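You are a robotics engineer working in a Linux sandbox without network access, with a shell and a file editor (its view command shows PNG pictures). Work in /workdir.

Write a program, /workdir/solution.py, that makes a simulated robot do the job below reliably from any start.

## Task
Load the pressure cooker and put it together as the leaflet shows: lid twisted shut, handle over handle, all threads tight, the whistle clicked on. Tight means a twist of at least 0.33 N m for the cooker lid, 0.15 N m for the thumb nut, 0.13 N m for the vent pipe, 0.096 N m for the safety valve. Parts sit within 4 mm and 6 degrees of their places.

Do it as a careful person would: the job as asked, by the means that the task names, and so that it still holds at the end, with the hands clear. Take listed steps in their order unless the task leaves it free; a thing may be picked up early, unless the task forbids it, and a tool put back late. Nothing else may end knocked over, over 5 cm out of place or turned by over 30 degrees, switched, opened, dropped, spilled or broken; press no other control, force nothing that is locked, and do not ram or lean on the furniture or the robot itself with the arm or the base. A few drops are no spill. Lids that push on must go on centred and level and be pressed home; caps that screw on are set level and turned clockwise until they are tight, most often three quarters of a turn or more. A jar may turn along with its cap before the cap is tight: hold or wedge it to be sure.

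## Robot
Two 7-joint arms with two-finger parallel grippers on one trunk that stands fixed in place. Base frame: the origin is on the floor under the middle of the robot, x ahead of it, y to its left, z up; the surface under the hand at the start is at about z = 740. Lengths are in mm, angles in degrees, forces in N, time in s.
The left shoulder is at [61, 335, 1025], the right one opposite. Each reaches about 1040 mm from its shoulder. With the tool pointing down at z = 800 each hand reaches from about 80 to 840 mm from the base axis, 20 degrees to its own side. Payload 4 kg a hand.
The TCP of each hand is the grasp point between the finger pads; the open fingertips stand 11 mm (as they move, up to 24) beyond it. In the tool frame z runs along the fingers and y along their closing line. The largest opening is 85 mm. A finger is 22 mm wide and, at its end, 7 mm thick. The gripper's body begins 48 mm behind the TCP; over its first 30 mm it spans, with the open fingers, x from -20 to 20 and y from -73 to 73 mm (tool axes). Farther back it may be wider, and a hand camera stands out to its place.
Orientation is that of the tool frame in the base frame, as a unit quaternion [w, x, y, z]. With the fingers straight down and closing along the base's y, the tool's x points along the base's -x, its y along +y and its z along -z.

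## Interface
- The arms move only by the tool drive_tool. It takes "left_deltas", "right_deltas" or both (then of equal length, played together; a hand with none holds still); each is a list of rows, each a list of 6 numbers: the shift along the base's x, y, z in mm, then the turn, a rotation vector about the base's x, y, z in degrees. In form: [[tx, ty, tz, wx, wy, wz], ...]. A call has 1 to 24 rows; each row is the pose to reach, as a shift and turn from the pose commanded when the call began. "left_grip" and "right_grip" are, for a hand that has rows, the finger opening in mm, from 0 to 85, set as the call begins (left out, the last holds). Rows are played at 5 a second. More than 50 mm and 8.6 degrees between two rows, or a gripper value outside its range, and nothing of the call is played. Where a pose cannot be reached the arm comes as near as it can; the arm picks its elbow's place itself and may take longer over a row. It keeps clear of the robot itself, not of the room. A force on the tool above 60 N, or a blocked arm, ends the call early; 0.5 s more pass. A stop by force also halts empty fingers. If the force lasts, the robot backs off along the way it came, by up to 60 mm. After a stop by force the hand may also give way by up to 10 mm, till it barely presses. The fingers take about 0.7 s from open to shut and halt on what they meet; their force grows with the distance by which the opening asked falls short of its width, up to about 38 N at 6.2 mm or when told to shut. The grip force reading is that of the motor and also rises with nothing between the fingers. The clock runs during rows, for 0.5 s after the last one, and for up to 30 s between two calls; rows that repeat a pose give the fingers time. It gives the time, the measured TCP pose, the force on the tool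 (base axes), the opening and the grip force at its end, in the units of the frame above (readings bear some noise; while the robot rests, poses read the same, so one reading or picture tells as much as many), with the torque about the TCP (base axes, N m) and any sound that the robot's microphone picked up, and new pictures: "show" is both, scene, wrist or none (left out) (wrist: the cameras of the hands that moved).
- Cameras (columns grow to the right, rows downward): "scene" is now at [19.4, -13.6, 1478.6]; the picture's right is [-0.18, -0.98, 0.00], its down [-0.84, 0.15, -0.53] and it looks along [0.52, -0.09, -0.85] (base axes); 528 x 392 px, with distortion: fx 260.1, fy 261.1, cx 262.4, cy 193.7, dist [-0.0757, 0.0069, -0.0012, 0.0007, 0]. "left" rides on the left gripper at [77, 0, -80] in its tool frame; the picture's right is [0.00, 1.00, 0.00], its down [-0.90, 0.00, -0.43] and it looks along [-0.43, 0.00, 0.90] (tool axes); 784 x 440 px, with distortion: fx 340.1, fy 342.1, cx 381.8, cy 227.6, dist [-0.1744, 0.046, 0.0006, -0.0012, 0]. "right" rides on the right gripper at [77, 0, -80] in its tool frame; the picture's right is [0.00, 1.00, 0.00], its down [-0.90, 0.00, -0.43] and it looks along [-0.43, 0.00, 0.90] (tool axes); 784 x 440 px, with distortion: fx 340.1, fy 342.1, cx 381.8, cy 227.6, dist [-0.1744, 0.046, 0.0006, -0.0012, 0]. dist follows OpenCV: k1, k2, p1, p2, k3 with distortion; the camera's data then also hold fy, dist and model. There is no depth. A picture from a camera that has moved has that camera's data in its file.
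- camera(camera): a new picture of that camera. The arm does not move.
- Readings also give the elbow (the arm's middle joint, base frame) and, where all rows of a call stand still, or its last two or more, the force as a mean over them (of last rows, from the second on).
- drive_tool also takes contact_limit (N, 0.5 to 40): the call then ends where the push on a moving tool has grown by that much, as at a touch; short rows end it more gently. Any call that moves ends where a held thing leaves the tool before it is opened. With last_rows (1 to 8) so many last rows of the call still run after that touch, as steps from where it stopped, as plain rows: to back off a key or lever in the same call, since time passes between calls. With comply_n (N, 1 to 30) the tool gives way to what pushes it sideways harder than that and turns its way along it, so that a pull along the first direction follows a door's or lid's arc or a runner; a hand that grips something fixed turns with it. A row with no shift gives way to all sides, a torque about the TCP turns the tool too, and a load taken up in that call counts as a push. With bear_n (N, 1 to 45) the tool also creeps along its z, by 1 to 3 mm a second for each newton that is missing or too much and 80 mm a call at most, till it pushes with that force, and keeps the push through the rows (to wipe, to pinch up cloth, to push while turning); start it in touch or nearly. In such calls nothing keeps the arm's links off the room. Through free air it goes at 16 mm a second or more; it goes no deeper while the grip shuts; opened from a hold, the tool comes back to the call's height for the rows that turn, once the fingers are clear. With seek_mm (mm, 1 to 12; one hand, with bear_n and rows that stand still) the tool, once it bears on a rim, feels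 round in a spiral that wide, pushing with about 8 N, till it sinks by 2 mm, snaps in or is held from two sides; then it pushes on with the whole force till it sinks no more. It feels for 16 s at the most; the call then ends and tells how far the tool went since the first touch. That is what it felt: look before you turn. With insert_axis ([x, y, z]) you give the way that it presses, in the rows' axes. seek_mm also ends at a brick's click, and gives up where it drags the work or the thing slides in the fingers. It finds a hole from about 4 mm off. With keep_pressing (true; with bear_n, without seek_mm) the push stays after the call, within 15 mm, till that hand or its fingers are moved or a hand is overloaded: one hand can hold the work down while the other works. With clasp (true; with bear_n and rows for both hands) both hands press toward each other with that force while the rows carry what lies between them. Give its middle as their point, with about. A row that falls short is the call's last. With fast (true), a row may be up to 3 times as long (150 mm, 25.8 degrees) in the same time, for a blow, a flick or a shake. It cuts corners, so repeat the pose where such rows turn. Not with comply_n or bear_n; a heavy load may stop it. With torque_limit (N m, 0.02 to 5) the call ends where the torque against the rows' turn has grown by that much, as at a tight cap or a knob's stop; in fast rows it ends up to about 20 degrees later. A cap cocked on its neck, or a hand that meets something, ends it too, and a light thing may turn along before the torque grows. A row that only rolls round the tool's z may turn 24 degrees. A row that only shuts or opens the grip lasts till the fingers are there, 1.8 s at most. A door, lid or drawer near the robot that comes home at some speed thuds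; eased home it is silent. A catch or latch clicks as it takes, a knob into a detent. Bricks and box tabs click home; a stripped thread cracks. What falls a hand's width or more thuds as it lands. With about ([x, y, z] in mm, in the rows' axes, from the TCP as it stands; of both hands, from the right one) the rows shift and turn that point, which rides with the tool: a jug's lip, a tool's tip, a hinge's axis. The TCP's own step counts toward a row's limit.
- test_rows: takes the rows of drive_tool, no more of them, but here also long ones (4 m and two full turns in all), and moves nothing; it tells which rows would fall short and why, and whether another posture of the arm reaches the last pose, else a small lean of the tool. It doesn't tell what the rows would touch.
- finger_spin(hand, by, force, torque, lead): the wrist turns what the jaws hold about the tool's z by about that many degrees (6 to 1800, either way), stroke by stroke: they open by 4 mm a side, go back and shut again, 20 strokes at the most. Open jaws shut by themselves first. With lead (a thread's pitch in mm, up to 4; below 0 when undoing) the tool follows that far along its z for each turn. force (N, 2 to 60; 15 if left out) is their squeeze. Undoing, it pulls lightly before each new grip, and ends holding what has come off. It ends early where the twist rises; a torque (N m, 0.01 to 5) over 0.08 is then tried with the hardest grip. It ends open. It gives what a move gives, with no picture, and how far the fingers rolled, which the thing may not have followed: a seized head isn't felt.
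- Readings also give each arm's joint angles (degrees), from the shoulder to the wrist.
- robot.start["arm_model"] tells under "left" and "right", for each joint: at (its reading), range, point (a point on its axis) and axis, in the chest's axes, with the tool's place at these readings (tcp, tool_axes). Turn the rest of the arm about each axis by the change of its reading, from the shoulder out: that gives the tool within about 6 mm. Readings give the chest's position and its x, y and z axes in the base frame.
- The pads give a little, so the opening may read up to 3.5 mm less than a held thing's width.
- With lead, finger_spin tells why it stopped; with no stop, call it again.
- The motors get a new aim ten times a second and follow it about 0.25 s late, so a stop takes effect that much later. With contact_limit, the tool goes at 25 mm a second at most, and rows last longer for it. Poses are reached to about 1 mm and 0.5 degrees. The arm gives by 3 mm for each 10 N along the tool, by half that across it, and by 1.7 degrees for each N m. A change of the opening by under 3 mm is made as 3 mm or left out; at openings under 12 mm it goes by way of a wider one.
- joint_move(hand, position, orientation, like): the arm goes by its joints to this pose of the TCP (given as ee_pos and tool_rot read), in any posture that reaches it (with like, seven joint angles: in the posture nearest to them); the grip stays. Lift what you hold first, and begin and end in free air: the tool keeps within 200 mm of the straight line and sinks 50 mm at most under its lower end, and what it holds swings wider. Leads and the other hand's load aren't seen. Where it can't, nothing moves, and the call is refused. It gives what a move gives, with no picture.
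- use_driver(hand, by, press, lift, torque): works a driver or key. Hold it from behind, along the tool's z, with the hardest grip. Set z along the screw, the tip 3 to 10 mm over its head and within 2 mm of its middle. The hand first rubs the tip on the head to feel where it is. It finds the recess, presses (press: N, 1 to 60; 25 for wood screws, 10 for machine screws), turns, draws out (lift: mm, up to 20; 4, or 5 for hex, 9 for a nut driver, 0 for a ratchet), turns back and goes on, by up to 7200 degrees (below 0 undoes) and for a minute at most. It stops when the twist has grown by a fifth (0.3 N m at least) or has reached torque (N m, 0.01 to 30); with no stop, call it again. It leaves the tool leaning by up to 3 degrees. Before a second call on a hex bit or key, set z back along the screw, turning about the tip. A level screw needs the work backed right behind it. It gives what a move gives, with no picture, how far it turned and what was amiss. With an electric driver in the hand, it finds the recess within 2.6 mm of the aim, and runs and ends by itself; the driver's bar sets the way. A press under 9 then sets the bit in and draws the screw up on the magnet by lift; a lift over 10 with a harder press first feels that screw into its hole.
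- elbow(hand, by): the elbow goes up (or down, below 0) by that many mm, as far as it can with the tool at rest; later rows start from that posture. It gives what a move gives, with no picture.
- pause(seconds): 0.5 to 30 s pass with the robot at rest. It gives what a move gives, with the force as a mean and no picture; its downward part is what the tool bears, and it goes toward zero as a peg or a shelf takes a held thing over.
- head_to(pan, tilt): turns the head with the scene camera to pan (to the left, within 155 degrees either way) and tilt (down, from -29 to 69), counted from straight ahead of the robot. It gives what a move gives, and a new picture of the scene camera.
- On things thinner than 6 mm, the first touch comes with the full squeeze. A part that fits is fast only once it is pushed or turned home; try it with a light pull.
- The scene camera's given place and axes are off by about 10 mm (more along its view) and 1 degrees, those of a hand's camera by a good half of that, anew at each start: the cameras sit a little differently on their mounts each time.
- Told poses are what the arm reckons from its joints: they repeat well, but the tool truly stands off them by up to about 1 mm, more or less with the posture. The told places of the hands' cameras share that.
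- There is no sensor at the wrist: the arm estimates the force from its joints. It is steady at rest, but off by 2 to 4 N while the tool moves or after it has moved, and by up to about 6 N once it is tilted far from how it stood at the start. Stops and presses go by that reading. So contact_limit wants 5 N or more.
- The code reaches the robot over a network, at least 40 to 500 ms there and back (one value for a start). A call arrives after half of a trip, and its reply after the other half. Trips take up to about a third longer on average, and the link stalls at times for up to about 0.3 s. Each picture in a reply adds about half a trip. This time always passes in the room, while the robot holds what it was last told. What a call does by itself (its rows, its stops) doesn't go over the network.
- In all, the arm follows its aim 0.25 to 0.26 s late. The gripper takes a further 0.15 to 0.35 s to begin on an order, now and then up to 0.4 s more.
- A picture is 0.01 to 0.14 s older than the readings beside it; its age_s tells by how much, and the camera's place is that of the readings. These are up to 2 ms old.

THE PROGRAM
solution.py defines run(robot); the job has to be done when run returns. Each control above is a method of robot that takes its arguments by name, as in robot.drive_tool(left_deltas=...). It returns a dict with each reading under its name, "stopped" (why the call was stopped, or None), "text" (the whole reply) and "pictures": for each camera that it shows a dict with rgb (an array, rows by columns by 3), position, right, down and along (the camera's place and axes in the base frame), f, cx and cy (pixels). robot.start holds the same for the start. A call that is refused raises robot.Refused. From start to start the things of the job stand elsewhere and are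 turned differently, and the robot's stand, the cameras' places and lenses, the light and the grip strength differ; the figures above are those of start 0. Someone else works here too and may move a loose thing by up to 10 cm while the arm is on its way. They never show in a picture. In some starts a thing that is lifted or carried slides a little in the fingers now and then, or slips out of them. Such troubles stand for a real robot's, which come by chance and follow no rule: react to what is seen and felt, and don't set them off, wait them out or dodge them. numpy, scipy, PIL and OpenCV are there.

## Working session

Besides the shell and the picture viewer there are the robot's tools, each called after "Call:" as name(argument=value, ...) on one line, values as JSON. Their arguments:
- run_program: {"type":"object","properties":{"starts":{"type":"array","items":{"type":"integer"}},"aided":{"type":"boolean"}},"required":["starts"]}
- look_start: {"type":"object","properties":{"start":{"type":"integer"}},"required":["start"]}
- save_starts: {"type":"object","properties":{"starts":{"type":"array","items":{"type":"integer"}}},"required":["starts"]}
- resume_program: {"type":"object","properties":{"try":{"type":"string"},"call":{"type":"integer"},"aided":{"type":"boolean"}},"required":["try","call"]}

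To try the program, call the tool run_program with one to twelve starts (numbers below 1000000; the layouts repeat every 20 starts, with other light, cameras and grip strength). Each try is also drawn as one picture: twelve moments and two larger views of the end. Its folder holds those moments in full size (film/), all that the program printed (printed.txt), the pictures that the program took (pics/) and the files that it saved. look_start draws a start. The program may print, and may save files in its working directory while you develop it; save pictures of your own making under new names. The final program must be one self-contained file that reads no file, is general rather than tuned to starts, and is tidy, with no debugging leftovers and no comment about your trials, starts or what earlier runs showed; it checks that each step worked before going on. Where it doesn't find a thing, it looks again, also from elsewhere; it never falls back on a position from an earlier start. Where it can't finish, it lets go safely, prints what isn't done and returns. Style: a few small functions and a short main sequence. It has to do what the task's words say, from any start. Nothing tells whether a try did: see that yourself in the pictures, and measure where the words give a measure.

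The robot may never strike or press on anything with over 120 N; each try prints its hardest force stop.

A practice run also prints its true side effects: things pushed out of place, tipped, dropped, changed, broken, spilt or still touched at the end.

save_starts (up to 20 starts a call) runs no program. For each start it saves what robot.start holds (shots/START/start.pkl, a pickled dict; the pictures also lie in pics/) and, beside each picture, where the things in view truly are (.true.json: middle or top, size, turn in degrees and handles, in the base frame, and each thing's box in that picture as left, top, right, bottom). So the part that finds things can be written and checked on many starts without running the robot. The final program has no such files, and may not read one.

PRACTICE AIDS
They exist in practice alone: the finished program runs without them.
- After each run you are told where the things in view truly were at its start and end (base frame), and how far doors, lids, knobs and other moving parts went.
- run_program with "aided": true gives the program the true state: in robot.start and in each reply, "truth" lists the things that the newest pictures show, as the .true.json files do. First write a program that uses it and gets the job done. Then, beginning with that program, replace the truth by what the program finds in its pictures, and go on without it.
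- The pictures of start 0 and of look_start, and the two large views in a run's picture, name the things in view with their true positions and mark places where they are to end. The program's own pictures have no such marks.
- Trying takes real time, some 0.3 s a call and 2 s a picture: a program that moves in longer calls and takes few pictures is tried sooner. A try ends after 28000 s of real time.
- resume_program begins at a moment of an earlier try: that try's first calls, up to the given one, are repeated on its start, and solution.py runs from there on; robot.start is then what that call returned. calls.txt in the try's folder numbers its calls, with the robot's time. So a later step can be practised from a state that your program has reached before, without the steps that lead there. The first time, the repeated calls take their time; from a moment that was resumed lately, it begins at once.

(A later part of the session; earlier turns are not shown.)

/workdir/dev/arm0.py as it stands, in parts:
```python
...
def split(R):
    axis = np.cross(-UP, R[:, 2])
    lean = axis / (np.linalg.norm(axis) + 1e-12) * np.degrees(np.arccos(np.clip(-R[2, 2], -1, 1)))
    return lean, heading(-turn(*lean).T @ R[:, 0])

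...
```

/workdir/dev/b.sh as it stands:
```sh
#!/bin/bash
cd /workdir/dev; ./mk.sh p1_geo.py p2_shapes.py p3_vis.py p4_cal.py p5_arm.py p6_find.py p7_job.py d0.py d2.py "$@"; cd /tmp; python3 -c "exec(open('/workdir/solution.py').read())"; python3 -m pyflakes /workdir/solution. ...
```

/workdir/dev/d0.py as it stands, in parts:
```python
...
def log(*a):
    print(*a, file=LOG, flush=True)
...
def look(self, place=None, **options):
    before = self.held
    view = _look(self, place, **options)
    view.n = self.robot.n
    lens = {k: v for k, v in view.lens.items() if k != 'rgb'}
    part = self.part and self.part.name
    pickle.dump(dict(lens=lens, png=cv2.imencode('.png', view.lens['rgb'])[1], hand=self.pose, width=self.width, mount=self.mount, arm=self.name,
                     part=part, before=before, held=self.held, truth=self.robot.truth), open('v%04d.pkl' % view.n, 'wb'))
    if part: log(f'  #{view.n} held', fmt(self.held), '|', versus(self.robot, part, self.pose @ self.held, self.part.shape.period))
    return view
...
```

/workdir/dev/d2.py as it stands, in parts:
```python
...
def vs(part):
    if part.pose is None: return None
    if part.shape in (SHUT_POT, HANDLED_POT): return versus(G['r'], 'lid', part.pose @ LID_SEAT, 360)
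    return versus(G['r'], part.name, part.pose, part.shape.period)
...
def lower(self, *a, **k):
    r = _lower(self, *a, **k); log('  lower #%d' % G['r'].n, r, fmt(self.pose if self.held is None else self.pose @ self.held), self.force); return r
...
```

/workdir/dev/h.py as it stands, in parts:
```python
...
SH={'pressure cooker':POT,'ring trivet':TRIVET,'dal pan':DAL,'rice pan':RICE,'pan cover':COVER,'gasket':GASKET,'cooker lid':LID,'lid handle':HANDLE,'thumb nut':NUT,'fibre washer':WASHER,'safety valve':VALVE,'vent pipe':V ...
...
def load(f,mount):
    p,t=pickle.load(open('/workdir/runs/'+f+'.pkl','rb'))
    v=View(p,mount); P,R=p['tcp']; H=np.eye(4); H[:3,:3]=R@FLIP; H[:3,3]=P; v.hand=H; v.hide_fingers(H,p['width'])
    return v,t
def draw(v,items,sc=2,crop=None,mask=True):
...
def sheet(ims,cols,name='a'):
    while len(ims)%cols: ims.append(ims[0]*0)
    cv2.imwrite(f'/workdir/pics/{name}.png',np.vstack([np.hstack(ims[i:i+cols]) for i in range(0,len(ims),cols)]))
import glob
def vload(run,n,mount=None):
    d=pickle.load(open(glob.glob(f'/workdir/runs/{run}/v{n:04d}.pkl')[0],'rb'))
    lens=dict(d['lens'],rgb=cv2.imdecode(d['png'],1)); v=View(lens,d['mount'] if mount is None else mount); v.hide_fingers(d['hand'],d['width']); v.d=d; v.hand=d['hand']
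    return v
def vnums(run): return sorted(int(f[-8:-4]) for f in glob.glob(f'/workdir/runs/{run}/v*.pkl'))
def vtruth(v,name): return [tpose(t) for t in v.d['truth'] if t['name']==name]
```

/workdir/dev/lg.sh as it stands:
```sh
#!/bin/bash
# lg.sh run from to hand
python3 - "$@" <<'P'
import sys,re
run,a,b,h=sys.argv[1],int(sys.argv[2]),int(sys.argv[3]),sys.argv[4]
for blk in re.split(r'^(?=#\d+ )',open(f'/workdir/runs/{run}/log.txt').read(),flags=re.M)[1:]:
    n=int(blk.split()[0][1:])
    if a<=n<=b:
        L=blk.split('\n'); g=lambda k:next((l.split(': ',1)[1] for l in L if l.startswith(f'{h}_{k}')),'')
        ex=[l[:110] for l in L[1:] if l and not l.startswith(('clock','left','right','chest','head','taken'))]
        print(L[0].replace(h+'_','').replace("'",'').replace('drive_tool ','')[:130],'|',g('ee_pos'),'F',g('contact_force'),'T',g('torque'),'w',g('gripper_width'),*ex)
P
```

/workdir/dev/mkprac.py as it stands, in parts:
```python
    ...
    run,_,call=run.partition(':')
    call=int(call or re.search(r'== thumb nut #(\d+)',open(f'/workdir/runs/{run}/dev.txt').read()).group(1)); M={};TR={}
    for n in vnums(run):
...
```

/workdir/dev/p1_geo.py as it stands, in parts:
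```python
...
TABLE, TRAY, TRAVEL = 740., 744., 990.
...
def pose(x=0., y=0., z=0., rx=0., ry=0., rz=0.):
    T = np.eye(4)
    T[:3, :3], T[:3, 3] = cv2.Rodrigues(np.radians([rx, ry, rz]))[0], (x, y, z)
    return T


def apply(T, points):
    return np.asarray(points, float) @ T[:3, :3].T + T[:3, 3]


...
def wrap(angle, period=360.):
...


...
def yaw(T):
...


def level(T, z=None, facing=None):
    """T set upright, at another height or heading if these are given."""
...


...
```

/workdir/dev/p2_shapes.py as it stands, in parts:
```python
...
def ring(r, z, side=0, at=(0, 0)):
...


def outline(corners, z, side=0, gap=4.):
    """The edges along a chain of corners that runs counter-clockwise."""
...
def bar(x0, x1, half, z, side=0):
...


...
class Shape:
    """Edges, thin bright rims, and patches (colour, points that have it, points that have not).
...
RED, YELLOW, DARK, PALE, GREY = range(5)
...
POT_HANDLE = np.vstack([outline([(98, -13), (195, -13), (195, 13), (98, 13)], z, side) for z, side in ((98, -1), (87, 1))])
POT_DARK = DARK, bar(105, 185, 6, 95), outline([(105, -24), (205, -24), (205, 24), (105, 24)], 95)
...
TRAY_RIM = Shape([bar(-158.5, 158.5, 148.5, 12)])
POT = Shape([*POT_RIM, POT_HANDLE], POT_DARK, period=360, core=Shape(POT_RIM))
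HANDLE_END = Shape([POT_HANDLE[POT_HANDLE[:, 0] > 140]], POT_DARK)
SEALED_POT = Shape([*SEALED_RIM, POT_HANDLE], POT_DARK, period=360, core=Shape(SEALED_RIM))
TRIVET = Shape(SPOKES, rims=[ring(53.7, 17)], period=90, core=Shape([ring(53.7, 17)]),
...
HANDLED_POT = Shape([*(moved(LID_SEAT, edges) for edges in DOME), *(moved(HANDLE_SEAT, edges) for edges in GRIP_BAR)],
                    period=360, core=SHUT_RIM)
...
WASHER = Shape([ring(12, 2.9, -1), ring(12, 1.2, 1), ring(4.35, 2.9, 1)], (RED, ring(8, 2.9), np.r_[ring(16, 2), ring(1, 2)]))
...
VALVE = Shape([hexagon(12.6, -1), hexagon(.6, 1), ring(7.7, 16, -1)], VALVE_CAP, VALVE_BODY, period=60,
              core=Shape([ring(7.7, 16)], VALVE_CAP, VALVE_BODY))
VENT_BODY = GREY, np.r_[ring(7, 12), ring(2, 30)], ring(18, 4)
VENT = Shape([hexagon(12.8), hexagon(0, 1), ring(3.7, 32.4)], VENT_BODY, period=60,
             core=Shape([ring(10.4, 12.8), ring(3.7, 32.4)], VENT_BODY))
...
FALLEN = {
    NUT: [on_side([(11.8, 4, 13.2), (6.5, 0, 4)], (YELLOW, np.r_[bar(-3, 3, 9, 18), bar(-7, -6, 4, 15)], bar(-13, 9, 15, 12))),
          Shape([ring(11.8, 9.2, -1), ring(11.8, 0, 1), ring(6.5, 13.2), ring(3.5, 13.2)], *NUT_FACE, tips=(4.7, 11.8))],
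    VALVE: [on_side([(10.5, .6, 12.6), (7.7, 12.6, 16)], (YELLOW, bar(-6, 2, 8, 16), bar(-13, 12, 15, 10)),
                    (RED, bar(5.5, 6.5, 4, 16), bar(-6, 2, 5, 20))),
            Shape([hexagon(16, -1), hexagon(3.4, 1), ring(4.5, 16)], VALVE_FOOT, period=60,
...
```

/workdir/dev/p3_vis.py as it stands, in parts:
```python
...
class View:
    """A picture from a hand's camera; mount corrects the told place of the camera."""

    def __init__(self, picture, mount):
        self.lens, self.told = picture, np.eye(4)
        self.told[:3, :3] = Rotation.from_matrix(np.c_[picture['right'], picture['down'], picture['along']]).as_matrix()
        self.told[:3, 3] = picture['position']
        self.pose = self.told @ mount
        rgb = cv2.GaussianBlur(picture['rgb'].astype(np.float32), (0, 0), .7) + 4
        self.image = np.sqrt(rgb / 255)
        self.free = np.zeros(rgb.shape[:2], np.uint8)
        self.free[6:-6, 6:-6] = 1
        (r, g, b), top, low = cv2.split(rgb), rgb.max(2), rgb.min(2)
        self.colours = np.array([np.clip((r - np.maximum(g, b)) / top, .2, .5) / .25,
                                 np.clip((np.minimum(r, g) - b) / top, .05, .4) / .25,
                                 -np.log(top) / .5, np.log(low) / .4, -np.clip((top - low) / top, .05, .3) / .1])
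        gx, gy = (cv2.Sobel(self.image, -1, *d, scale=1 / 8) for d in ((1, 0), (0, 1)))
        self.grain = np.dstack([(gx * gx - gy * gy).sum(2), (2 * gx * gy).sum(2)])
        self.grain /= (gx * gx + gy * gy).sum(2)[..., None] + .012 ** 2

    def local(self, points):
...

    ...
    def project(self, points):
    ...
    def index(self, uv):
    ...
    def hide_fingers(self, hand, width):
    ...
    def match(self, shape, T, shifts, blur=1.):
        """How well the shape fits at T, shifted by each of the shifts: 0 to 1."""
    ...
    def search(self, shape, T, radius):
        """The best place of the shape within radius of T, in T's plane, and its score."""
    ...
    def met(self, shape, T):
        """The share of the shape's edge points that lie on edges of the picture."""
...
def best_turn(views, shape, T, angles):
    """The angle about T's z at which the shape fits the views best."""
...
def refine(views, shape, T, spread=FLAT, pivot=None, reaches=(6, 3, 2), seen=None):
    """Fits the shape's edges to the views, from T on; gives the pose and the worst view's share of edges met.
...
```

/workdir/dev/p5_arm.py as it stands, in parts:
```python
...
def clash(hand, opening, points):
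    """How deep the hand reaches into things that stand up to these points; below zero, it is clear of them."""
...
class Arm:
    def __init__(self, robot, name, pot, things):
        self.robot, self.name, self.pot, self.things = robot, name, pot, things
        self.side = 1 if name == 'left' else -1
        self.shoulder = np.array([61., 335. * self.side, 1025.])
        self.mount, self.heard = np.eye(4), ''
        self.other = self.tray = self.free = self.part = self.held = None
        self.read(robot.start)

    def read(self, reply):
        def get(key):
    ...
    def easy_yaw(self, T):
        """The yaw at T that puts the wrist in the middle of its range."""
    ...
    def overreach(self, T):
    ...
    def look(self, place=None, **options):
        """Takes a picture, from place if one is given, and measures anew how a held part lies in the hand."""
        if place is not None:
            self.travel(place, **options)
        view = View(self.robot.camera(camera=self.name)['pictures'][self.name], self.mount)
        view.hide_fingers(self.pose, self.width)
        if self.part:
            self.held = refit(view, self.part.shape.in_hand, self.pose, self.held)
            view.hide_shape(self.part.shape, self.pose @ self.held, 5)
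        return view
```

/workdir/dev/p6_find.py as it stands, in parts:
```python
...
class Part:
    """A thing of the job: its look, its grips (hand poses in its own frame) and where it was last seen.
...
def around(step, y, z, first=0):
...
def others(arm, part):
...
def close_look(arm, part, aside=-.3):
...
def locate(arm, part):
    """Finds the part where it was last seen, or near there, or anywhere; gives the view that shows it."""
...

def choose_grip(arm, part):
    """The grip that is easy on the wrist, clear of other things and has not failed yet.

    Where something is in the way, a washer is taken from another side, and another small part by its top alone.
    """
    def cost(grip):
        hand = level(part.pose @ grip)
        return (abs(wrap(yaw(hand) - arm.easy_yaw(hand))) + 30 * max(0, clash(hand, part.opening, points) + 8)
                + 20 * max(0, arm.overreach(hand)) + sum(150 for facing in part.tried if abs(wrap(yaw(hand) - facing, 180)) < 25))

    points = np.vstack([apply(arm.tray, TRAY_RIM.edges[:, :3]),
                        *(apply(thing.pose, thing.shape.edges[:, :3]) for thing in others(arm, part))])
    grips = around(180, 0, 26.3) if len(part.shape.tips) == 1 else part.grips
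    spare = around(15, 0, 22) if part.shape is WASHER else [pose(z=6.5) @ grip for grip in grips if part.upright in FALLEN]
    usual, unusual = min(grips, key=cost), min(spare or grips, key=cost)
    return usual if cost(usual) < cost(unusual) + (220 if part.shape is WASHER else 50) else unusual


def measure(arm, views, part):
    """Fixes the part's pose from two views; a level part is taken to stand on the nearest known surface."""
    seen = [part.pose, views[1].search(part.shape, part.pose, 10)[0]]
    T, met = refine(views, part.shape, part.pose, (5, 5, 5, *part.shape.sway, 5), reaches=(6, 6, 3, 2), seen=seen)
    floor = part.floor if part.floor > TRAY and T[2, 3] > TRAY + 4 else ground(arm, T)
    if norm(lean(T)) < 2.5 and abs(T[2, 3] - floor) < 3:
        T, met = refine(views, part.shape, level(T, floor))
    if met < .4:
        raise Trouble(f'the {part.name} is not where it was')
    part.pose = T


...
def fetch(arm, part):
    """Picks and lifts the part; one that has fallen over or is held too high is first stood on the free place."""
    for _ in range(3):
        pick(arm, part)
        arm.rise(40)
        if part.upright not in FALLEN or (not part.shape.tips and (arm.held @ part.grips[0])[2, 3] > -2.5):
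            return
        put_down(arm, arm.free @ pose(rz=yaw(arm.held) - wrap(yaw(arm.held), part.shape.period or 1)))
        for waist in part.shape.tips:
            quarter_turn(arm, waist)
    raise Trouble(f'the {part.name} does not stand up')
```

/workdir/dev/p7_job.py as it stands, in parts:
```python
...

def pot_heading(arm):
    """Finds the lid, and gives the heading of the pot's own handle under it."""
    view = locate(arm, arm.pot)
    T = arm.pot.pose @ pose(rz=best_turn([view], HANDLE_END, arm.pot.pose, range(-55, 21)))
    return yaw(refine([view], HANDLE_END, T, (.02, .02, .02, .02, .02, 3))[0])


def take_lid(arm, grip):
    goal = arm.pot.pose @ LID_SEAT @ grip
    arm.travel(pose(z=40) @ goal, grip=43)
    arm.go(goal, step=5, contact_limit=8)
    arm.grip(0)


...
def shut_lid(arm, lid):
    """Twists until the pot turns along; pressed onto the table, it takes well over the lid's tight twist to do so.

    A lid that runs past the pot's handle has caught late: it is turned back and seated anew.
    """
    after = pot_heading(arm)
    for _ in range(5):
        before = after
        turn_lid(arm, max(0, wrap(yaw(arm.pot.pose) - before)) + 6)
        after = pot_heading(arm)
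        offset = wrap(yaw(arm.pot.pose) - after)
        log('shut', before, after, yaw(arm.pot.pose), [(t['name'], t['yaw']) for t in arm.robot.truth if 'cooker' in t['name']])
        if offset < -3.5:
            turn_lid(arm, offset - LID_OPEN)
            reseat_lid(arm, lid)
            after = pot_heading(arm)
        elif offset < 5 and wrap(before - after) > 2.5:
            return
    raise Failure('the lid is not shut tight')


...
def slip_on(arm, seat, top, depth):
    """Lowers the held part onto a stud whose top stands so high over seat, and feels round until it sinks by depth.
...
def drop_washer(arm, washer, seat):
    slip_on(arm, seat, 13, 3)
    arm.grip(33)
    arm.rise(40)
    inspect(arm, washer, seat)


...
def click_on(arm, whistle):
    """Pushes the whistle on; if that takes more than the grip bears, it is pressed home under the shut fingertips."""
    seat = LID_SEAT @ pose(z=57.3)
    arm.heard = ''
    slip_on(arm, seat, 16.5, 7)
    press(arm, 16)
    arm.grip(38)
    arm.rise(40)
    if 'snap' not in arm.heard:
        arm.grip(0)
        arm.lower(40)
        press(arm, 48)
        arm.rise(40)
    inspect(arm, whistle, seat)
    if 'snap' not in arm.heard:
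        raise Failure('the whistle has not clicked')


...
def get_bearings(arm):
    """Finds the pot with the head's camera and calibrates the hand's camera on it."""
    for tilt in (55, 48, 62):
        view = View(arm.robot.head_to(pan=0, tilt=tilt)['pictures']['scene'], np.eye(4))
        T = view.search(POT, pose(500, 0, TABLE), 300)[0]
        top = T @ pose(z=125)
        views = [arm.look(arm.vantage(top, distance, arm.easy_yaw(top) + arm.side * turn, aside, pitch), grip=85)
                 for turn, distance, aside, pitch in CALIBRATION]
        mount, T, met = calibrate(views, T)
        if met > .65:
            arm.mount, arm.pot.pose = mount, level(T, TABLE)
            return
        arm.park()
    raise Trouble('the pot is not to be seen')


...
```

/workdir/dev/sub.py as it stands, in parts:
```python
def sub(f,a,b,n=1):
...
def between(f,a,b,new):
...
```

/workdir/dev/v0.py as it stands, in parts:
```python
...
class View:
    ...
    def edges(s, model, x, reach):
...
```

```bash
cd /workdir/dev; cat > y4.py <<'E'
exec(open('/workdir/dev/h.py').read())
ims=[]
v=vload('042_start104',188); T=pose(448,92.3,TABLE,rz=-17.1)
ims.append(cv2.resize(draw(v,[(HANDLE_END,level(T,facing=-21.0))],sc=1,mask=False),(784,440)))
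print([ (a,round(float(v.match(HANDLE_END,T@pose(rz=a),np.zeros((1,3)),1.5)[0]),2)) for a in range(-8,10)])
v=vload('042_start118',357); ims.append(draw(v,[],sc=2,crop=(np.array([377.5,310,750.]),(784,440)),mask=False))
v=vload('042_start120',374); T=vtruth(v,'vent pipe')[0]; ims.append(draw(v,[],sc=1,mask=False)); ims.append(draw(v,[],sc=4,crop=(T[:3,3]+[0,0,12],(784,440)),mask=False))
print(v.search(VENT,level(T,facing=0),15)[1], v.met(VENT,T))
sheet(ims,2)
E
python3 y4.py; ./lg.sh 042_start118 357 365 left | cut -c1-230
```

```text
[(-8, 0.12), (-7, 0.13), (-6, 0.16), (-5, 0.27), (-4, 0.33), (-3, 0.29), (-2, 0.27), (-1, 0.19), (0, 0.07), (1, 0.06), (2, 0.12), (3, 0.27), (4, 0.26), (5, 0.28), (6, 0.28), (7, 0.25), (8, 0.21), (9, 0.11)]
0.23434712178820633 0.7804878048780488
#357 camera {camera: left} |  F  T  w 
#358 {deltas: ([-0.9, 1.3, -36.8, 0.0, 0.0, 0.7], 3)} | [376.2, 310.3, 783.5] F [-0.6, -0.3, 1.6] T [0.06, -0.17, 0.14] w 36.3
#359 {deltas: ([1.3, -0.3, -0.0, 0.0, 0.0, 0.0], 1)} | [377.7, 310.2, 783.6] F [-0.7, 0.3, 1.7] T [-0.1, -0.18, -0.01] w 36.3
#360 {deltas: ([-0.2, -0.2, -0.1, 0.0, 0.0, 0.0], 1)} | [377.7, 310.2, 783.5] F [-0.7, 0.3, 1.7] T [-0.11, -0.18, 0.0] w 36.3
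#361 {contact_limit: 6, deltas: ([-0.2, -0.2, -10.7, 0.0, 0.0, 0.0], 3)} | [377.7, 309.7, 774.6] F [-1.3, -0.1, 5.6] T [0.08, -0.17, 0.18] w 36.3
#362 {deltas: ([0.0, 0.0, 0.0, 0.0, 0.0, 0.0], 1), grip: 0.0} | [379.2, 310.6, 776.0] F [-0.7, 2.7, 10.6] T [-0.15, -0.14, 0.07] w 16.1
#363 {deltas: ([0.0, 0.0, 0.0, 0.0, 0.0, 0.0], 1), grip: 36.0} | [378.9, 310.5, 776.0] F [-2.0, 0.2, 0.5] T [-0.05, -0.23, 0.05] w 36.3
#364 {deltas: ([0.0, 0.0, 40.0, 0.0, 0.0, 0.0], 2)} | [376.9, 309.4, 813.1] F [-0.1, 0.4, 0.9] T [-0.1, -0.07, -0.06] w 36.3
#365 {deltas: ([0.0, 0.0, 177.3, 0.0, 0.0, 0.0], 8)} | [377.6, 309.3, 990.1] F [-0.4, 0.9, -0.6] T [-0.17, -0.03, -0.05] w 36.3
```

View /workdir/pics/a.png

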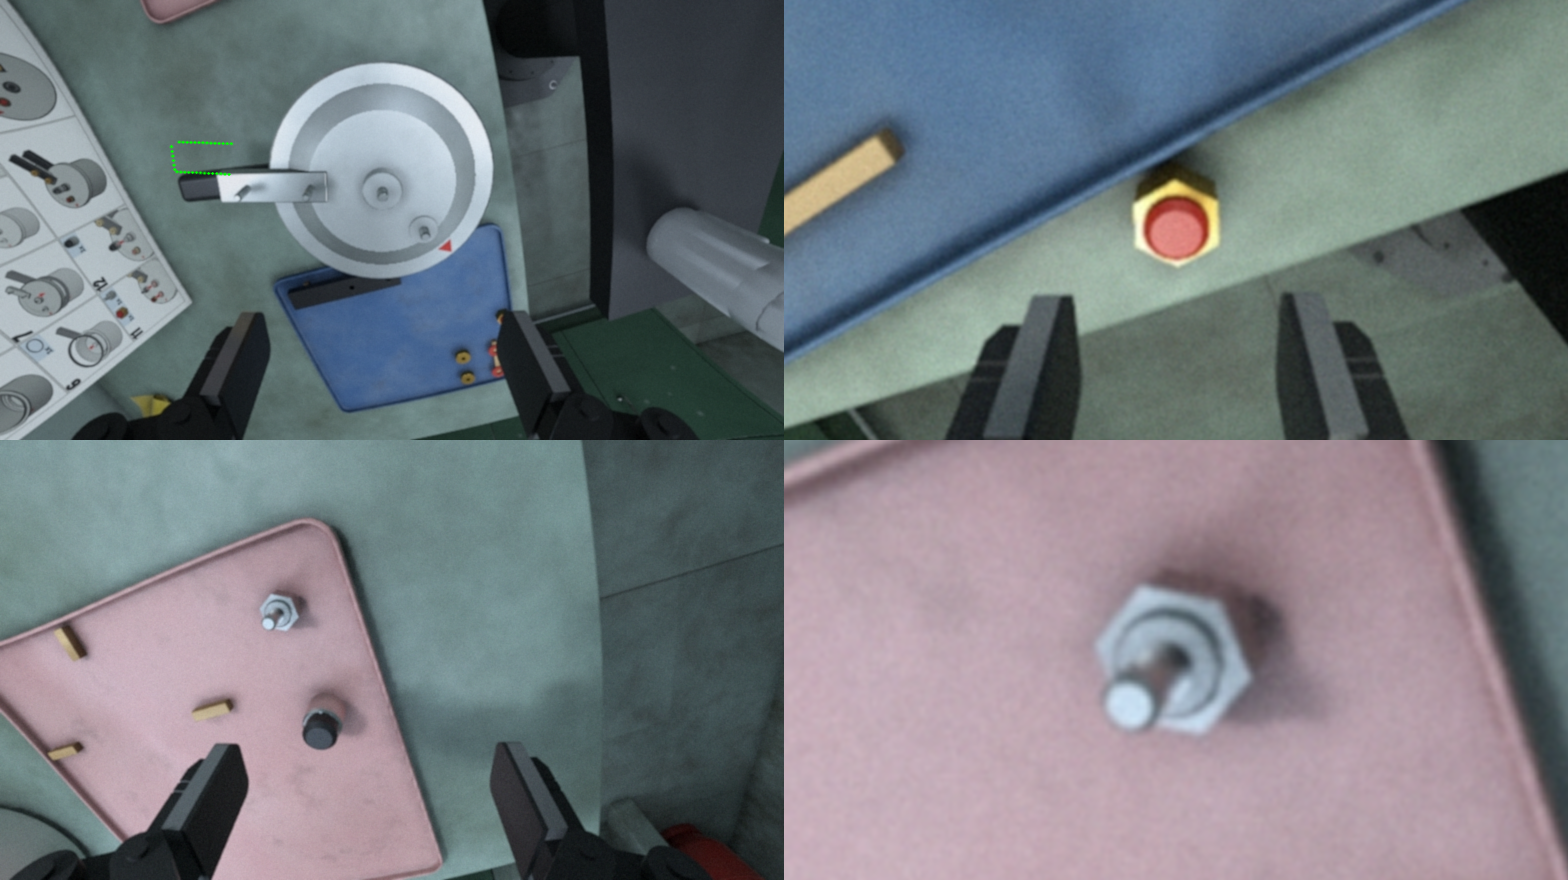

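```bash
cd /workdir/dev; cat > y5.py <<'E'
exec(open('/workdir/dev/h.py').read())
import re
END=POT_HANDLE[POT_HANDLE[:,0]>140]
cands={'old':HANDLE_END,
 'end':Shape([END],(DARK,bar(168,188,7,95),outline([(160,-24),(206,-24),(206,24),(160,24)],95))),
 'end160':Shape([POT_HANDLE[POT_HANDLE[:,0]>158]],(DARK,bar(168,188,7,95),outline([(160,-24),(206,-24),(206,24),(160,24)],95)))}
res={k:[] for k in cands}
for run in sorted(glob.glob('/workdir/runs/0[234][0-9]_*')):
    if not os.path.exists(run+'/dev.txt'): continue
    txt=open(run+'/dev.txt').read(); run=run.split('/')[-1]
    if int(run[:3]) not in (26,27,28,34,41,42): continue
    m=re.search(r'== lid.*?lower.*?\n(.*?)(== handle|$)',txt,re.S)
    if not m: continue
    for n,x,y,a in re.findall(r'locate (\d+) \[(\S+) (\S+) 856.7\] y(\S+)',m.group(1)):
        v=vload(run,int(n)); P=pose(float(x),float(y),TABLE,rz=float(a)); tr=vtruth(v,'pressure cooker')
        if not tr: continue
        for k,S in cands.items():
            an=np.arange(-55,21); sc=np.array([v.match(S,P@pose(rz=b),np.zeros((1,3)),1.5)[0] for b in an]); b=an[sc.argmax()]
            T,met=refine([v],S,P@pose(rz=b),(.02,.02,.02,.02,.02,3))
            res[k].append((wrap(yaw(T)-yaw(tr[0])),sc.max(),sc[abs(an-b)>4].max(),met,run,n))
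for k,r in res.items():
    a=np.array([x[:4] for x in r]); print(k,len(a),'err sd %.2f max %.1f'%(a[:,0].std(),abs(a[:,0]).max()),'min score %.2f'%a[:,1].min(),'worst ratio %.2f'%(a[:,2]/a[:,1]).max(),'min met %.2f'%a[:,3].min(),[(x[4],x[5],round(x[0],1)) for x in r if abs(x[0])>1.5])
E
python3 y5.py
```

```text
old 95 err sd 1.38 max 9.0 min score 0.29 worst ratio 1.00 min met 0.24 [('028_start78', '194', np.float64(2.2)), ('034_start84', '200', np.float64(8.9)), ('034_start84', '216', np.float64(2.1)), ('042_start104', '188', np.float64(-9.0))]
end 95 err sd 0.32 max 0.7 min score 0.47 worst ratio 0.74 min met 0.68 []
end160 95 err sd 6.95 max 51.9 min score 0.25 worst ratio 0.98 min met 0.33 [('027_start67', '196', np.float64(32.6)), ('041_start92', '199', np.float64(31.1)), ('042_start109', '185', np.float64(51.9))]
```

```bash
cd /workdir/dev; cat > y6.py <<'E'
exec(open('/workdir/dev/h.py').read())
import re
def white(vs,T):
    pts=apply(T,np.r_[ring(81,126),ring(74,100),ring(74,115)][:,:3])
    c=np.vstack([v.lens['rgb'][v.index(v.project(pts))][v.free[v.index(v.project(pts))]>0] for v in vs]).astype(float)
    c=c[c.max(1)<245]; w=np.median(c/c.mean(1,keepdims=True),0); return w
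np.set_printoptions(precision=2)
W={}
for run in sorted(glob.glob('/workdir/runs/0[234][0-9]_*')):
    run=run.split('/')[-1]
    if int(run[:3]) not in (28,34,41,42): continue
    ns=vnums(run); ds={n:pickle.load(open(f'/workdir/runs/{run}/v{n:04d}.pkl','rb')) for n in ns}
    for arm in('left','right'):
        mine=[n for n in ns if ds[n]['arm']==arm]; M=ds[mine[-1]]['mount']; vs=[vload(run,n,M) for n in mine[:6]]
        W[run,arm]=white(vs,vtruth(vs[0],'pressure cooker')[0])
    m=re.search(r'== vent.*?(?:measure \[|spot )(\d+)',open(f'/workdir/runs/{run}/dev.txt').read(),re.S)
    if not m: continue
    n=int(m.group(1)); v=vload(run,n); T=vtruth(v,'vent pipe')[0]
    col=lambda e:(lambda c:c/c.mean())(v.lens['rgb'][v.index(v.project(apply(T,e[:,:3])))].mean(0))
    s0=v.search(VENT,level(T,facing=0),15)[1]
    u=View(dict(v.lens,rgb=v.lens['rgb']/W[run,'right']),v.d['mount']); u.hide_fingers(v.hand,v.d['width'])
    print(run[4:],'pot',W[run,'right'],'vent',col(VENT_BODY[1]),'tray',col(VENT_BODY[2]),'%.2f -> %.2f'%(s0,u.search(VENT,level(T,facing=0),15)[1]))
pickle.dump(W,open('white.pkl','wb'))
E
python3 y6.py
```

```text
start61 pot [0.94 1.03 1.03] vent [0.97 1.01 1.02] tray [1.1  0.95 0.95] 0.67 -> 0.75
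start68 pot [0.95 1.02 1.03] vent [0.98 1.01 1.01] tray [1.12 0.94 0.94] 0.71 -> 0.74
start69 pot [0.96 1.03 1.02] vent [0.99 1.01 1.  ] tray [1.11 0.95 0.94] 0.72 -> 0.75
start70 pot [1.   1.02 0.98] vent [1.01 1.01 0.98] tray [1.16 0.94 0.9 ] 0.77 -> 0.77
start78 pot [1.01 1.04 0.95] vent [1.01 1.02 0.98] tray [1.18 0.96 0.87] 0.79 -> 0.78
start83 pot [0.98 1.03 0.99] vent [1.   1.01 0.99] tray [1.14 0.95 0.91] 0.76 -> 0.77
start65 pot [0.98 1.04 0.98] vent [1.   1.01 0.99] tray [1.15 0.95 0.9 ] 0.74 -> 0.74
start73 pot [1.03 1.01 0.96] vent [1.04 1.   0.96] tray [1.2  0.92 0.87] 0.77 -> 0.76
start82 pot [1.   1.02 0.99] vent [1.01 1.01 0.98] tray [1.16 0.94 0.9 ] 0.78 -> 0.78
start106 pot [0.93 1.03 1.05] vent [0.96 1.01 1.03] tray [1.09 0.95 0.96] 0.57 -> 0.80
start71 pot [0.96 1.03 1.01] vent [0.96 1.02 1.02] tray [1.15 0.94 0.92] 0.77 -> 0.78
start74 pot [0.97 1.04 1.  ] vent [0.98 1.01 1.01] tray [1.13 0.95 0.92] 0.78 -> 0.79
start76 pot [0.98 1.04 0.98] vent [1.   1.02 0.98] tray [1.15 0.96 0.89] 0.76 -> 0.76
start77 pot [0.98 1.02 1.01] vent [0.99 1.01 1.  ] tray [1.14 0.94 0.92] 0.78 -> 0.79
start79 pot [0.99 1.02 0.98] vent [0.99 1.02 0.99] tray [1.16 0.94 0.9 ] 0.79 -> 0.78
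start80 pot [1.03 1.03 0.94] vent [1.04 1.03 0.94] tray [1.23 0.93 0.84] 0.78 -> 0.78
start81 pot [0.98 1.02 1.  ] vent [0.99 1.   1.01] tray [1.15 0.94 0.91] 0.79 -> 0.80
start87 pot [0.97 1.04 0.99] vent [0.99 1.02 0.99] tray [1.14 0.95 0.91] 0.75 -> 0.75
start88 pot [1.01 1.04 0.95] vent [1.02 1.02 0.96] tray [1.17 0.96 0.87] 0.80 -> 0.80
start92 pot [0.99 1.04 0.97] vent [1.01 1.02 0.97] tray [1.16 0.95 0.89] 0.76 -> 0.76
start95 pot [0.96 1.03 1.01] vent [0.97 1.01 1.02] tray [1.12 0.95 0.93] 0.73 -> 0.77
start102 pot [0.97 1.04 0.99] vent [0.97 1.03 1.  ] tray [1.14 0.96 0.9 ] 0.74 -> 0.75
start103 pot [0.95 1.03 1.02] vent [0.96 1.02 1.02] tray [1.11 0.95 0.94] 0.70 -> 0.76
start104 pot [0.95 1.02 1.04] vent [0.99 1.   1.01] tray [1.11 0.94 0.95] 0.70 -> 0.74
start105 pot [0.94 1.04 1.02] vent [0.94 1.03 1.03] tray [1.11 0.96 0.93] 0.66 -> 0.77
start109 pot [0.99 1.02 0.99] vent [1.04 1.   0.96] tray [1.16 0.94 0.91] 0.78 -> 0.78
start110 pot [0.93 1.03 1.03] vent [0.98 1.01 1.01] tray [1.1  0.95 0.95] 0.63 -> 0.76
start113 pot [1.02 1.04 0.94] vent [1.02 1.01 0.97] tray [1.18 0.95 0.86] 0.75 -> 0.74
start120 pot [0.9  1.01 1.09] vent [0.91 1.01 1.09] tray [1.07 0.93 1.  ] 0.23 -> 0.77
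start127 pot [0.96 1.04 1.01] vent [0.97 1.03 1.  ] tray [1.12 0.96 0.92] 0.72 -> 0.74
start135 pot [0.98 1.04 0.98] vent [0.98 1.02 1.  ] tray [1.15 0.96 0.9 ] 0.73 -> 0.73
start81 pot [0.98 1.02 1.  ] vent [1.   1.01 1.  ] tray [1.15 0.94 0.91] 0.77 -> 0.77
```

```bash
cd /workdir/dev; mkdir -p bak042; cp p*.py bak042/; cat > z3.py <<'E'
from sub import *
f='p2_shapes.py'
sub(f,"HANDLE_END = Shape([POT_HANDLE[POT_HANDLE[:, 0] > 140]], POT_DARK)","""HANDLE_END = Shape([POT_HANDLE[POT_HANDLE[:, 0] > 140]],
                   (DARK, bar(168, 188, 7, 95), outline([(160, -24), (206, -24), (206, 24), (160, 24)], 95)))""")
f='p3_vis.py'
sub(f,'''mount corrects the told place of the camera."""

    def __init__(self, picture, mount):''','''mount corrects the told place of the camera, and tint its colours."""

    def __init__(self, picture, mount, tint=1.):''')
sub(f,"cv2.GaussianBlur(picture['rgb'].astype(np.float32), (0, 0), .7) + 4","cv2.GaussianBlur((picture['rgb'] / tint).astype(np.float32), (0, 0), .7) + 4")
open('p4_cal.py','a').write('''

def steel_tint(views, T):
    """The colour cast of the views, told by the steel of the pot at T."""
    points = apply(T, np.r_[ring(81, 126), ring(74, 115), ring(74, 100)][:, :3])
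    colours = np.vstack([view.lens['rgb'][view.index(view.project(points))] for view in views]) + 1.
    colours = colours[colours.max(1) <= max(245, np.median(colours.max(1)))]
    return np.median(colours / colours.mean(1, keepdims=True), 0)
''')
f='p5_arm.py'
sub(f,"self.mount, self.heard = np.eye(4), ''","self.mount, self.tint, self.heard = np.eye(4), 1., ''")
sub(f,"['pictures'][self.name], self.mount)","['pictures'][self.name], self.mount, self.tint)")
f='p7_job.py'
sub(f,"arm.mount, arm.pot.pose = mount, level(T, TABLE)","arm.mount, arm.tint, arm.pot.pose = mount, steel_tint(views, T), level(T, TABLE)")
between(f,"def pot_heading","def take_lid",'''def pot_heading(arm):
    """Finds the lid, and gives the heading of the pot's own handle under it."""
    views = [locate(arm, arm.pot), close_look(arm, arm.pot, .6)]
    T = arm.pot.pose @ pose(rz=best_turn(views, HANDLE_END, arm.pot.pose, range(-55, 21)))
    T, met = refine(views, HANDLE_END, T, (.02, .02, .02, .02, .02, 3))
    log('  heading met', met)
    return yaw(T)


''')
sub(f,"elif offset < 5 and wrap(before - after) > 2.5:","elif offset < 4 and wrap(before - after) > 2.5:")
sub(f,"slip_on(arm, seat, 16.5, 7)","slip_on(arm, seat, 17.8, 8)")
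sub(f,"slip_on(arm, seat, 13, 3)","slip_on(arm, seat, 13.3, 3)")
f='p6_find.py'
between(f,"def choose_grip","def measure",'''def spare_grips(part, grips):
    """Ways to take a small part when something stands in the way of its usual grips."""
    if part.shape is WASHER:
        return around(15, 0, 22)
    if part.upright not in FALLEN:
        return []
    sides = grips if len(part.shape.tips) == 1 else around(10, 0, grips[0][2, 3])
    return [pose(z=6.5) @ grip for grip in grips] + [grip @ pose(x) for grip in sides for x in (-6, 6)]


def choose_grip(arm, part):
    """The grip that is easy on the wrist, clear of other things and has not failed yet."""
    def cost(grip):
        hand = level(part.pose @ grip)
        return (abs(wrap(yaw(hand) - arm.easy_yaw(hand))) + 30 * max(0, clash(hand, part.opening, points) + 8)
                + 20 * max(0, arm.overreach(hand)) + sum(150 for facing in part.tried if abs(wrap(yaw(hand) - facing, 180)) < 25))

    points = np.vstack([apply(arm.tray, TRAY_RIM.edges[:, :3]),
                        *(apply(thing.pose, thing.shape.edges[:, :3]) for thing in others(arm, part))])
    grips = around(180, 0, 26.3) if len(part.shape.tips) == 1 else part.grips
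    usual, spare = min(grips, key=cost), min(spare_grips(part, grips) or grips, key=cost)
    return usual if cost(usual) < cost(spare) + (220 if part.shape is WASHER else 50) else spare


''')
sub(f,"one that has fallen over or is held too high is","one that has fallen over or is held by a spare grip is")
sub(f,"(not part.shape.tips and (arm.held @ part.grips[0])[2, 3] > -2.5)","(not part.shape.tips and abs(arm.held @ part.grips[0])[:3, 3].max() < 3)")
sub('d0.py',"mount=self.mount,","mount=self.mount, tint=self.tint,")
sub('h.py',"d['mount'] if mount is None else mount)","d['mount'] if mount is None else mount, d.get('tint',1.) if tint is None else tint)")
sub('h.py',"def vload(run,n,mount=None):","def vload(run,n,mount=None,tint=None):")
E
PYTHONPATH=. python3 z3.py; ./b.sh; grep -h -A3 -E '== (safety|thumb|vent|whistle)' ../runs/04[12]_*/dev.txt | grep picked | sed -E 's/.*held \[\S+ \S+ (\S+)\].*/\1/' | sort -n | uniq -c | tr '\n' ' '; for r in 028_start78 027_start58 042_start118; do grep -A12 '== safety' ../runs/$r/dev.txt | grep -E 'picked|measure|lower' | head -5| cut -c1-120; done
```

```text
      1 -33.2       1 -32.6       1 -32.3       1 -31.7       1 -31.6       2 -31.4       3 -31.3       2 -31.2       1 -31.1       2 -31.0       2 -30.9       2 -30.8       4 -30.7       1 -30.3       1 -30.1       1 -27.3       2 -27.2       1 -27.1       3 -27.0       4 -26.9       2 -26.8       9 -26.7       6 -26.6       6 -26.5      10 -26.4       9 -26.3       7 -26.2       6 -26.1       4 -26.0       3 -25.9       5 -25.8       1 -25.7       3 -25.6       1 -25.5       3 -25.4       1 -25.3       1 -25.1   measure [331, 333] [378.0 308.8 740.0] y-20.5 t0.0 err [ 1.  -1.2 -0. ] -0.5 met 0.86 0.90
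  picked #338 w 22.8 held [-0.0 0.0 -26.7] y150.0 t0.0 yaw -170 j7 -2
  lower #347 True [437.2 14.8 892.9] y-113.5 t0.1 [-0.3 -0.4  0.7]
  measure [331, 333] [378.4 310.1 740.0] y-19.7 t0.0 err [ 1.4  0.1 -0. ] 0.3 met 0.86 0.93
  measure [341, 343] [378.4 310.0 740.0] y-19.0 t0.0 err [ 1.4 -0.   0. ] 1.0 met 0.83 0.93
  measure [352, 354] [378.4 309.8 740.0] y-19.4 t0.0 err [ 1.4 -0.2  0. ] 0.6 met 0.83 0.97
  measure [363, 365] [378.2 310.1 740.0] y-19.4 t0.0 err [ 1.2  0.1 -0. ] 0.6 met 0.83 0.97
  measure [355, 357] [377.5 310.0 740.0] y-19.9 t0.0 err [ 0.5  0.  -0. ] 0.1 met 0.93 0.86
  measure [370, 372] [378.5 311.0 740.0] y-19.8 t0.0 err [-0.5 -0.  -0. ] 0.2 met 0.80 0.86
  measure [386, 388] [379.2 309.3 740.0] y-20.7 t0.0 err [ 0.2  0.3 -0. ] -0.7 met 0.79 1.00
```

```bash
cd /workdir/dev; cat > y7.py <<'E'
exec(open('/workdir/dev/h.py').read())
import re
W=pickle.load(open('white.pkl','rb'))
NAME={'trivet':'ring trivet','dal pan':'dal pan','rice pan':'rice pan','cover':'pan cover','gasket':'gasket','lid':'cooker lid','handle':'lid handle','thumb nut':'thumb nut','washer':'fibre washer','safety valve':'safety valve','vent pipe':'vent pipe','whistle':'whistle weight'}
R={}
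for run in sorted({r for r,a in W}):
    txt=open(f'/workdir/runs/{run}/dev.txt').read()
    for name,n,x,y,z in re.findall(r'== ([a-z ]+) #[^=]*?measure \[(\d+), \d+\] \[(\S+) (\S+) (\S+)\]',txt):
        sc=[]
        for k in (0,1):
            d=pickle.load(open(f'/workdir/runs/{run}/v{int(n):04d}.pkl','rb'))
            v=vload(run,int(n),tint=W[run,d['arm']] if k else 1.)
            sc.append(v.search(SH[NAME[name]],pose(float(x),float(y),float(z)),5)[1])
        R.setdefault(name,[]).append(sc)
for k,a in R.items():
    a=np.array(a); print(k.ljust(13),len(a),'before min %.2f p10 %.2f med %.2f'%tuple(np.percentile(a[:,0],[0,10,50])),'| after min %.2f p10 %.2f med %.2f'%tuple(np.percentile(a[:,1],[0,10,50])))
E
time python3 y7.py
```

```text
trivet        44 before min 0.85 p10 0.88 med 0.93 | after min 0.85 p10 0.88 med 0.93
dal pan       44 before min 0.97 p10 0.97 med 0.98 | after min 0.98 p10 0.98 med 0.98
rice pan      44 before min 0.78 p10 0.93 med 0.95 | after min 0.91 p10 0.94 med 0.95
cover         44 before min 0.99 p10 1.00 med 1.00 | after min 0.99 p10 1.00 med 1.00
gasket        44 before min 0.98 p10 0.98 med 0.99 | after min 0.99 p10 0.99 med 0.99
lid           44 before min 0.85 p10 1.00 med 1.00 | after min 0.85 p10 1.00 med 1.00
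handle        43 before min 0.90 p10 0.94 med 1.00 | after min 0.90 p10 0.94 med 1.00
thumb nut     81 before min 0.84 p10 0.94 med 0.98 | after min 0.77 p10 0.89 med 0.97
washer        69 before min 0.96 p10 0.96 med 0.96 | after min 0.96 p10 0.96 med 0.96
safety valve  34 before min 0.70 p10 0.86 med 0.90 | after min 0.78 p10 0.86 med 0.90
vent pipe     32 before min 0.48 p10 0.65 med 0.76 | after min 0.72 p10 0.75 med 0.77
whistle       31 before min 0.80 p10 0.81 med 0.85 | after min 0.80 p10 0.82 med 0.85
real	1m1.621s
user	1m0.284s
sys	0m1.484s
```

```bash
cd /workdir/dev; cat > y8.py <<'E'
exec(open('/workdir/dev/h.py').read())
W=pickle.load(open('white.pkl','rb')); run='042_start120'
class A: pass
for n in [n for n in vnums(run) if n>560]:
    d=pickle.load(open(f'/workdir/runs/{run}/v{n:04d}.pkl','rb'))
    t=[t for t in d['truth'] if t['name']=='vent pipe']
    if d['arm']!='right' or d['part'] or not t or t[0]['tilt']<45: continue
    out=[]
    for tint in (1.,W[run,'right']):
        v=vload(run,n,tint=tint); T,s=v.search(FALLEN[VENT][0],pose(*t[0]['centre'][:2],TRAY)@pose(30,20),140)
        out.append('%.2f off %.0f'%(s*1.3,norm(T[:2,3]-t[0]['centre'][:2])))
    print(n,'dist %.0f'%norm(v.local(np.array(t[0]['centre']))),out)
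E
python3 y8.py | head -14; cat > y9.py <<'E'
exec(open('/workdir/dev/h.py').read())
class A(Arm):
    def __init__(s): s.side=1; s.shoulder=np.array([61.,335,1025]); s.things=[]; s.pot=Part('pot',HANDLED_POT,0,0,[]); s.pot.pose=pose(472,-17,TABLE,rz=8); s.tray=pose(552,333,TABLE,rz=8)
arm=A()
for xy,z in (((377.5,310),740),((381,309),740),((412,313),744),((420,190),744)):
  for a in (-20,-5,8,25):
    p=Part('valve',VALVE,36,21,around(60,0,26.3)); p.pose=pose(*xy,z,rz=a); t=time.time()
    g=choose_grip(arm,p); H=p.pose@g
    print(xy,a,'held',inv(g)[:3,3],'yaw %.0f'%yaw(H),'rel %.0f'%wrap(yaw(g),60),'clash %.1f'%clash(H,36,apply(arm.tray,TRAY_RIM.edges[:,:3])),'%.2fs'%(time.time()-t))
E
python3 y9.py
```

```text
562 dist 390 ['0.34 off 93', '0.80 off 9']
564 dist 422 ['0.36 off 92', '0.79 off 8']
566 dist 624 ['0.42 off 7', '0.62 off 9']
568 dist 280 ['0.41 off 57', '1.18 off 7']
570 dist 518 ['0.43 off 9', '0.83 off 9']
572 dist 391 ['0.34 off 91', '0.79 off 9']
574 dist 422 ['0.35 off 103', '0.79 off 8']
576 dist 625 ['0.44 off 162', '0.72 off 7']
578 dist 389 ['0.08 off 128', '0.05 off 132']
616 dist 576 ['0.59 off 119', '0.66 off 9']
618 dist 518 ['0.41 off 91', '0.84 off 9']
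620 dist 391 ['0.30 off 91', '0.81 off 9']
622 dist 423 ['0.37 off 100', '0.77 off 9']
624 dist 624 ['0.41 off 165', '0.70 off 7']
(377.5, 310) -20 held [ -6.   -0.  -26.3] yaw 180 rel 20 clash -8.4 0.01s
(377.5, 310) -5 held [ -6.    0.  -26.3] yaw -175 rel 10 clash -10.8 0.01s
(377.5, 310) 8 held [ -0.   -0.  -26.3] yaw -172 rel 0 clash -6.5 0.01s
(377.5, 310) 25 held [ -6.   -0.  -26.3] yaw -175 rel -20 clash -10.8 0.01s
(381, 309) -20 held [ -6.   -0.  -26.3] yaw -170 rel -30 clash -8.1 0.01s
(381, 309) -5 held [ -6.    0.  -26.3] yaw -175 rel 10 clash -7.6 0.01s
(381, 309) 8 held [ -6.   -0.  -26.3] yaw -172 rel 0 clash -9.2 0.01s
(381, 309) 25 held [ -6.   -0.  -26.3] yaw -175 rel -20 clash -7.6 0.01s
(412, 313) -20 held [  6.   -0.  -26.3] yaw 180 rel 20 clash -7.8 0.01s
(412, 313) -5 held [  6.   -0.  -26.3] yaw -175 rel 10 clash -10.3 0.01s
(412, 313) 8 held [  6.   -0.  -26.3] yaw -172 rel 0 clash -12.1 0.01s
(412, 313) 25 held [  6.   -0.  -26.3] yaw -175 rel -20 clash -10.3 0.01s
(420, 190) -20 held [ -0.   -0.  -32.8] yaw 160 rel 0 clash -1.3 0.01s
(420, 190) -5 held [ -0.   -0.  -32.8] yaw 175 rel 0 clash -1.3 0.01s
(420, 190) 8 held [ -0.   -0.  -32.8] yaw -172 rel 0 clash -1.3 0.01s
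(420, 190) 25 held [  0.   -0.  -32.8] yaw 145 rel 0 clash -1.3 0.01s
```

```bash
cd /workdir/dev && ./b.sh && wc -l /workdir/solution.py p*.py && ls /workdir/runs | tail -15
```

```text
  1281 /workdir/solution.py
    74 p1_geo.py
    76 p2_old.py
   127 p2_shapes.py
   163 p3_old.py
   196 p3_vis.py
    35 p4_cal.py
   153 p5_arm.py
   216 p6_find.py
   388 p7_job.py
    18 prac.py
  2727 total
041_start88
041_start92
041_start95
042_start102
042_start103
042_start104
042_start105
042_start109
042_start110
042_start113
042_start118
042_start120
042_start127
042_start135
042_start81
```

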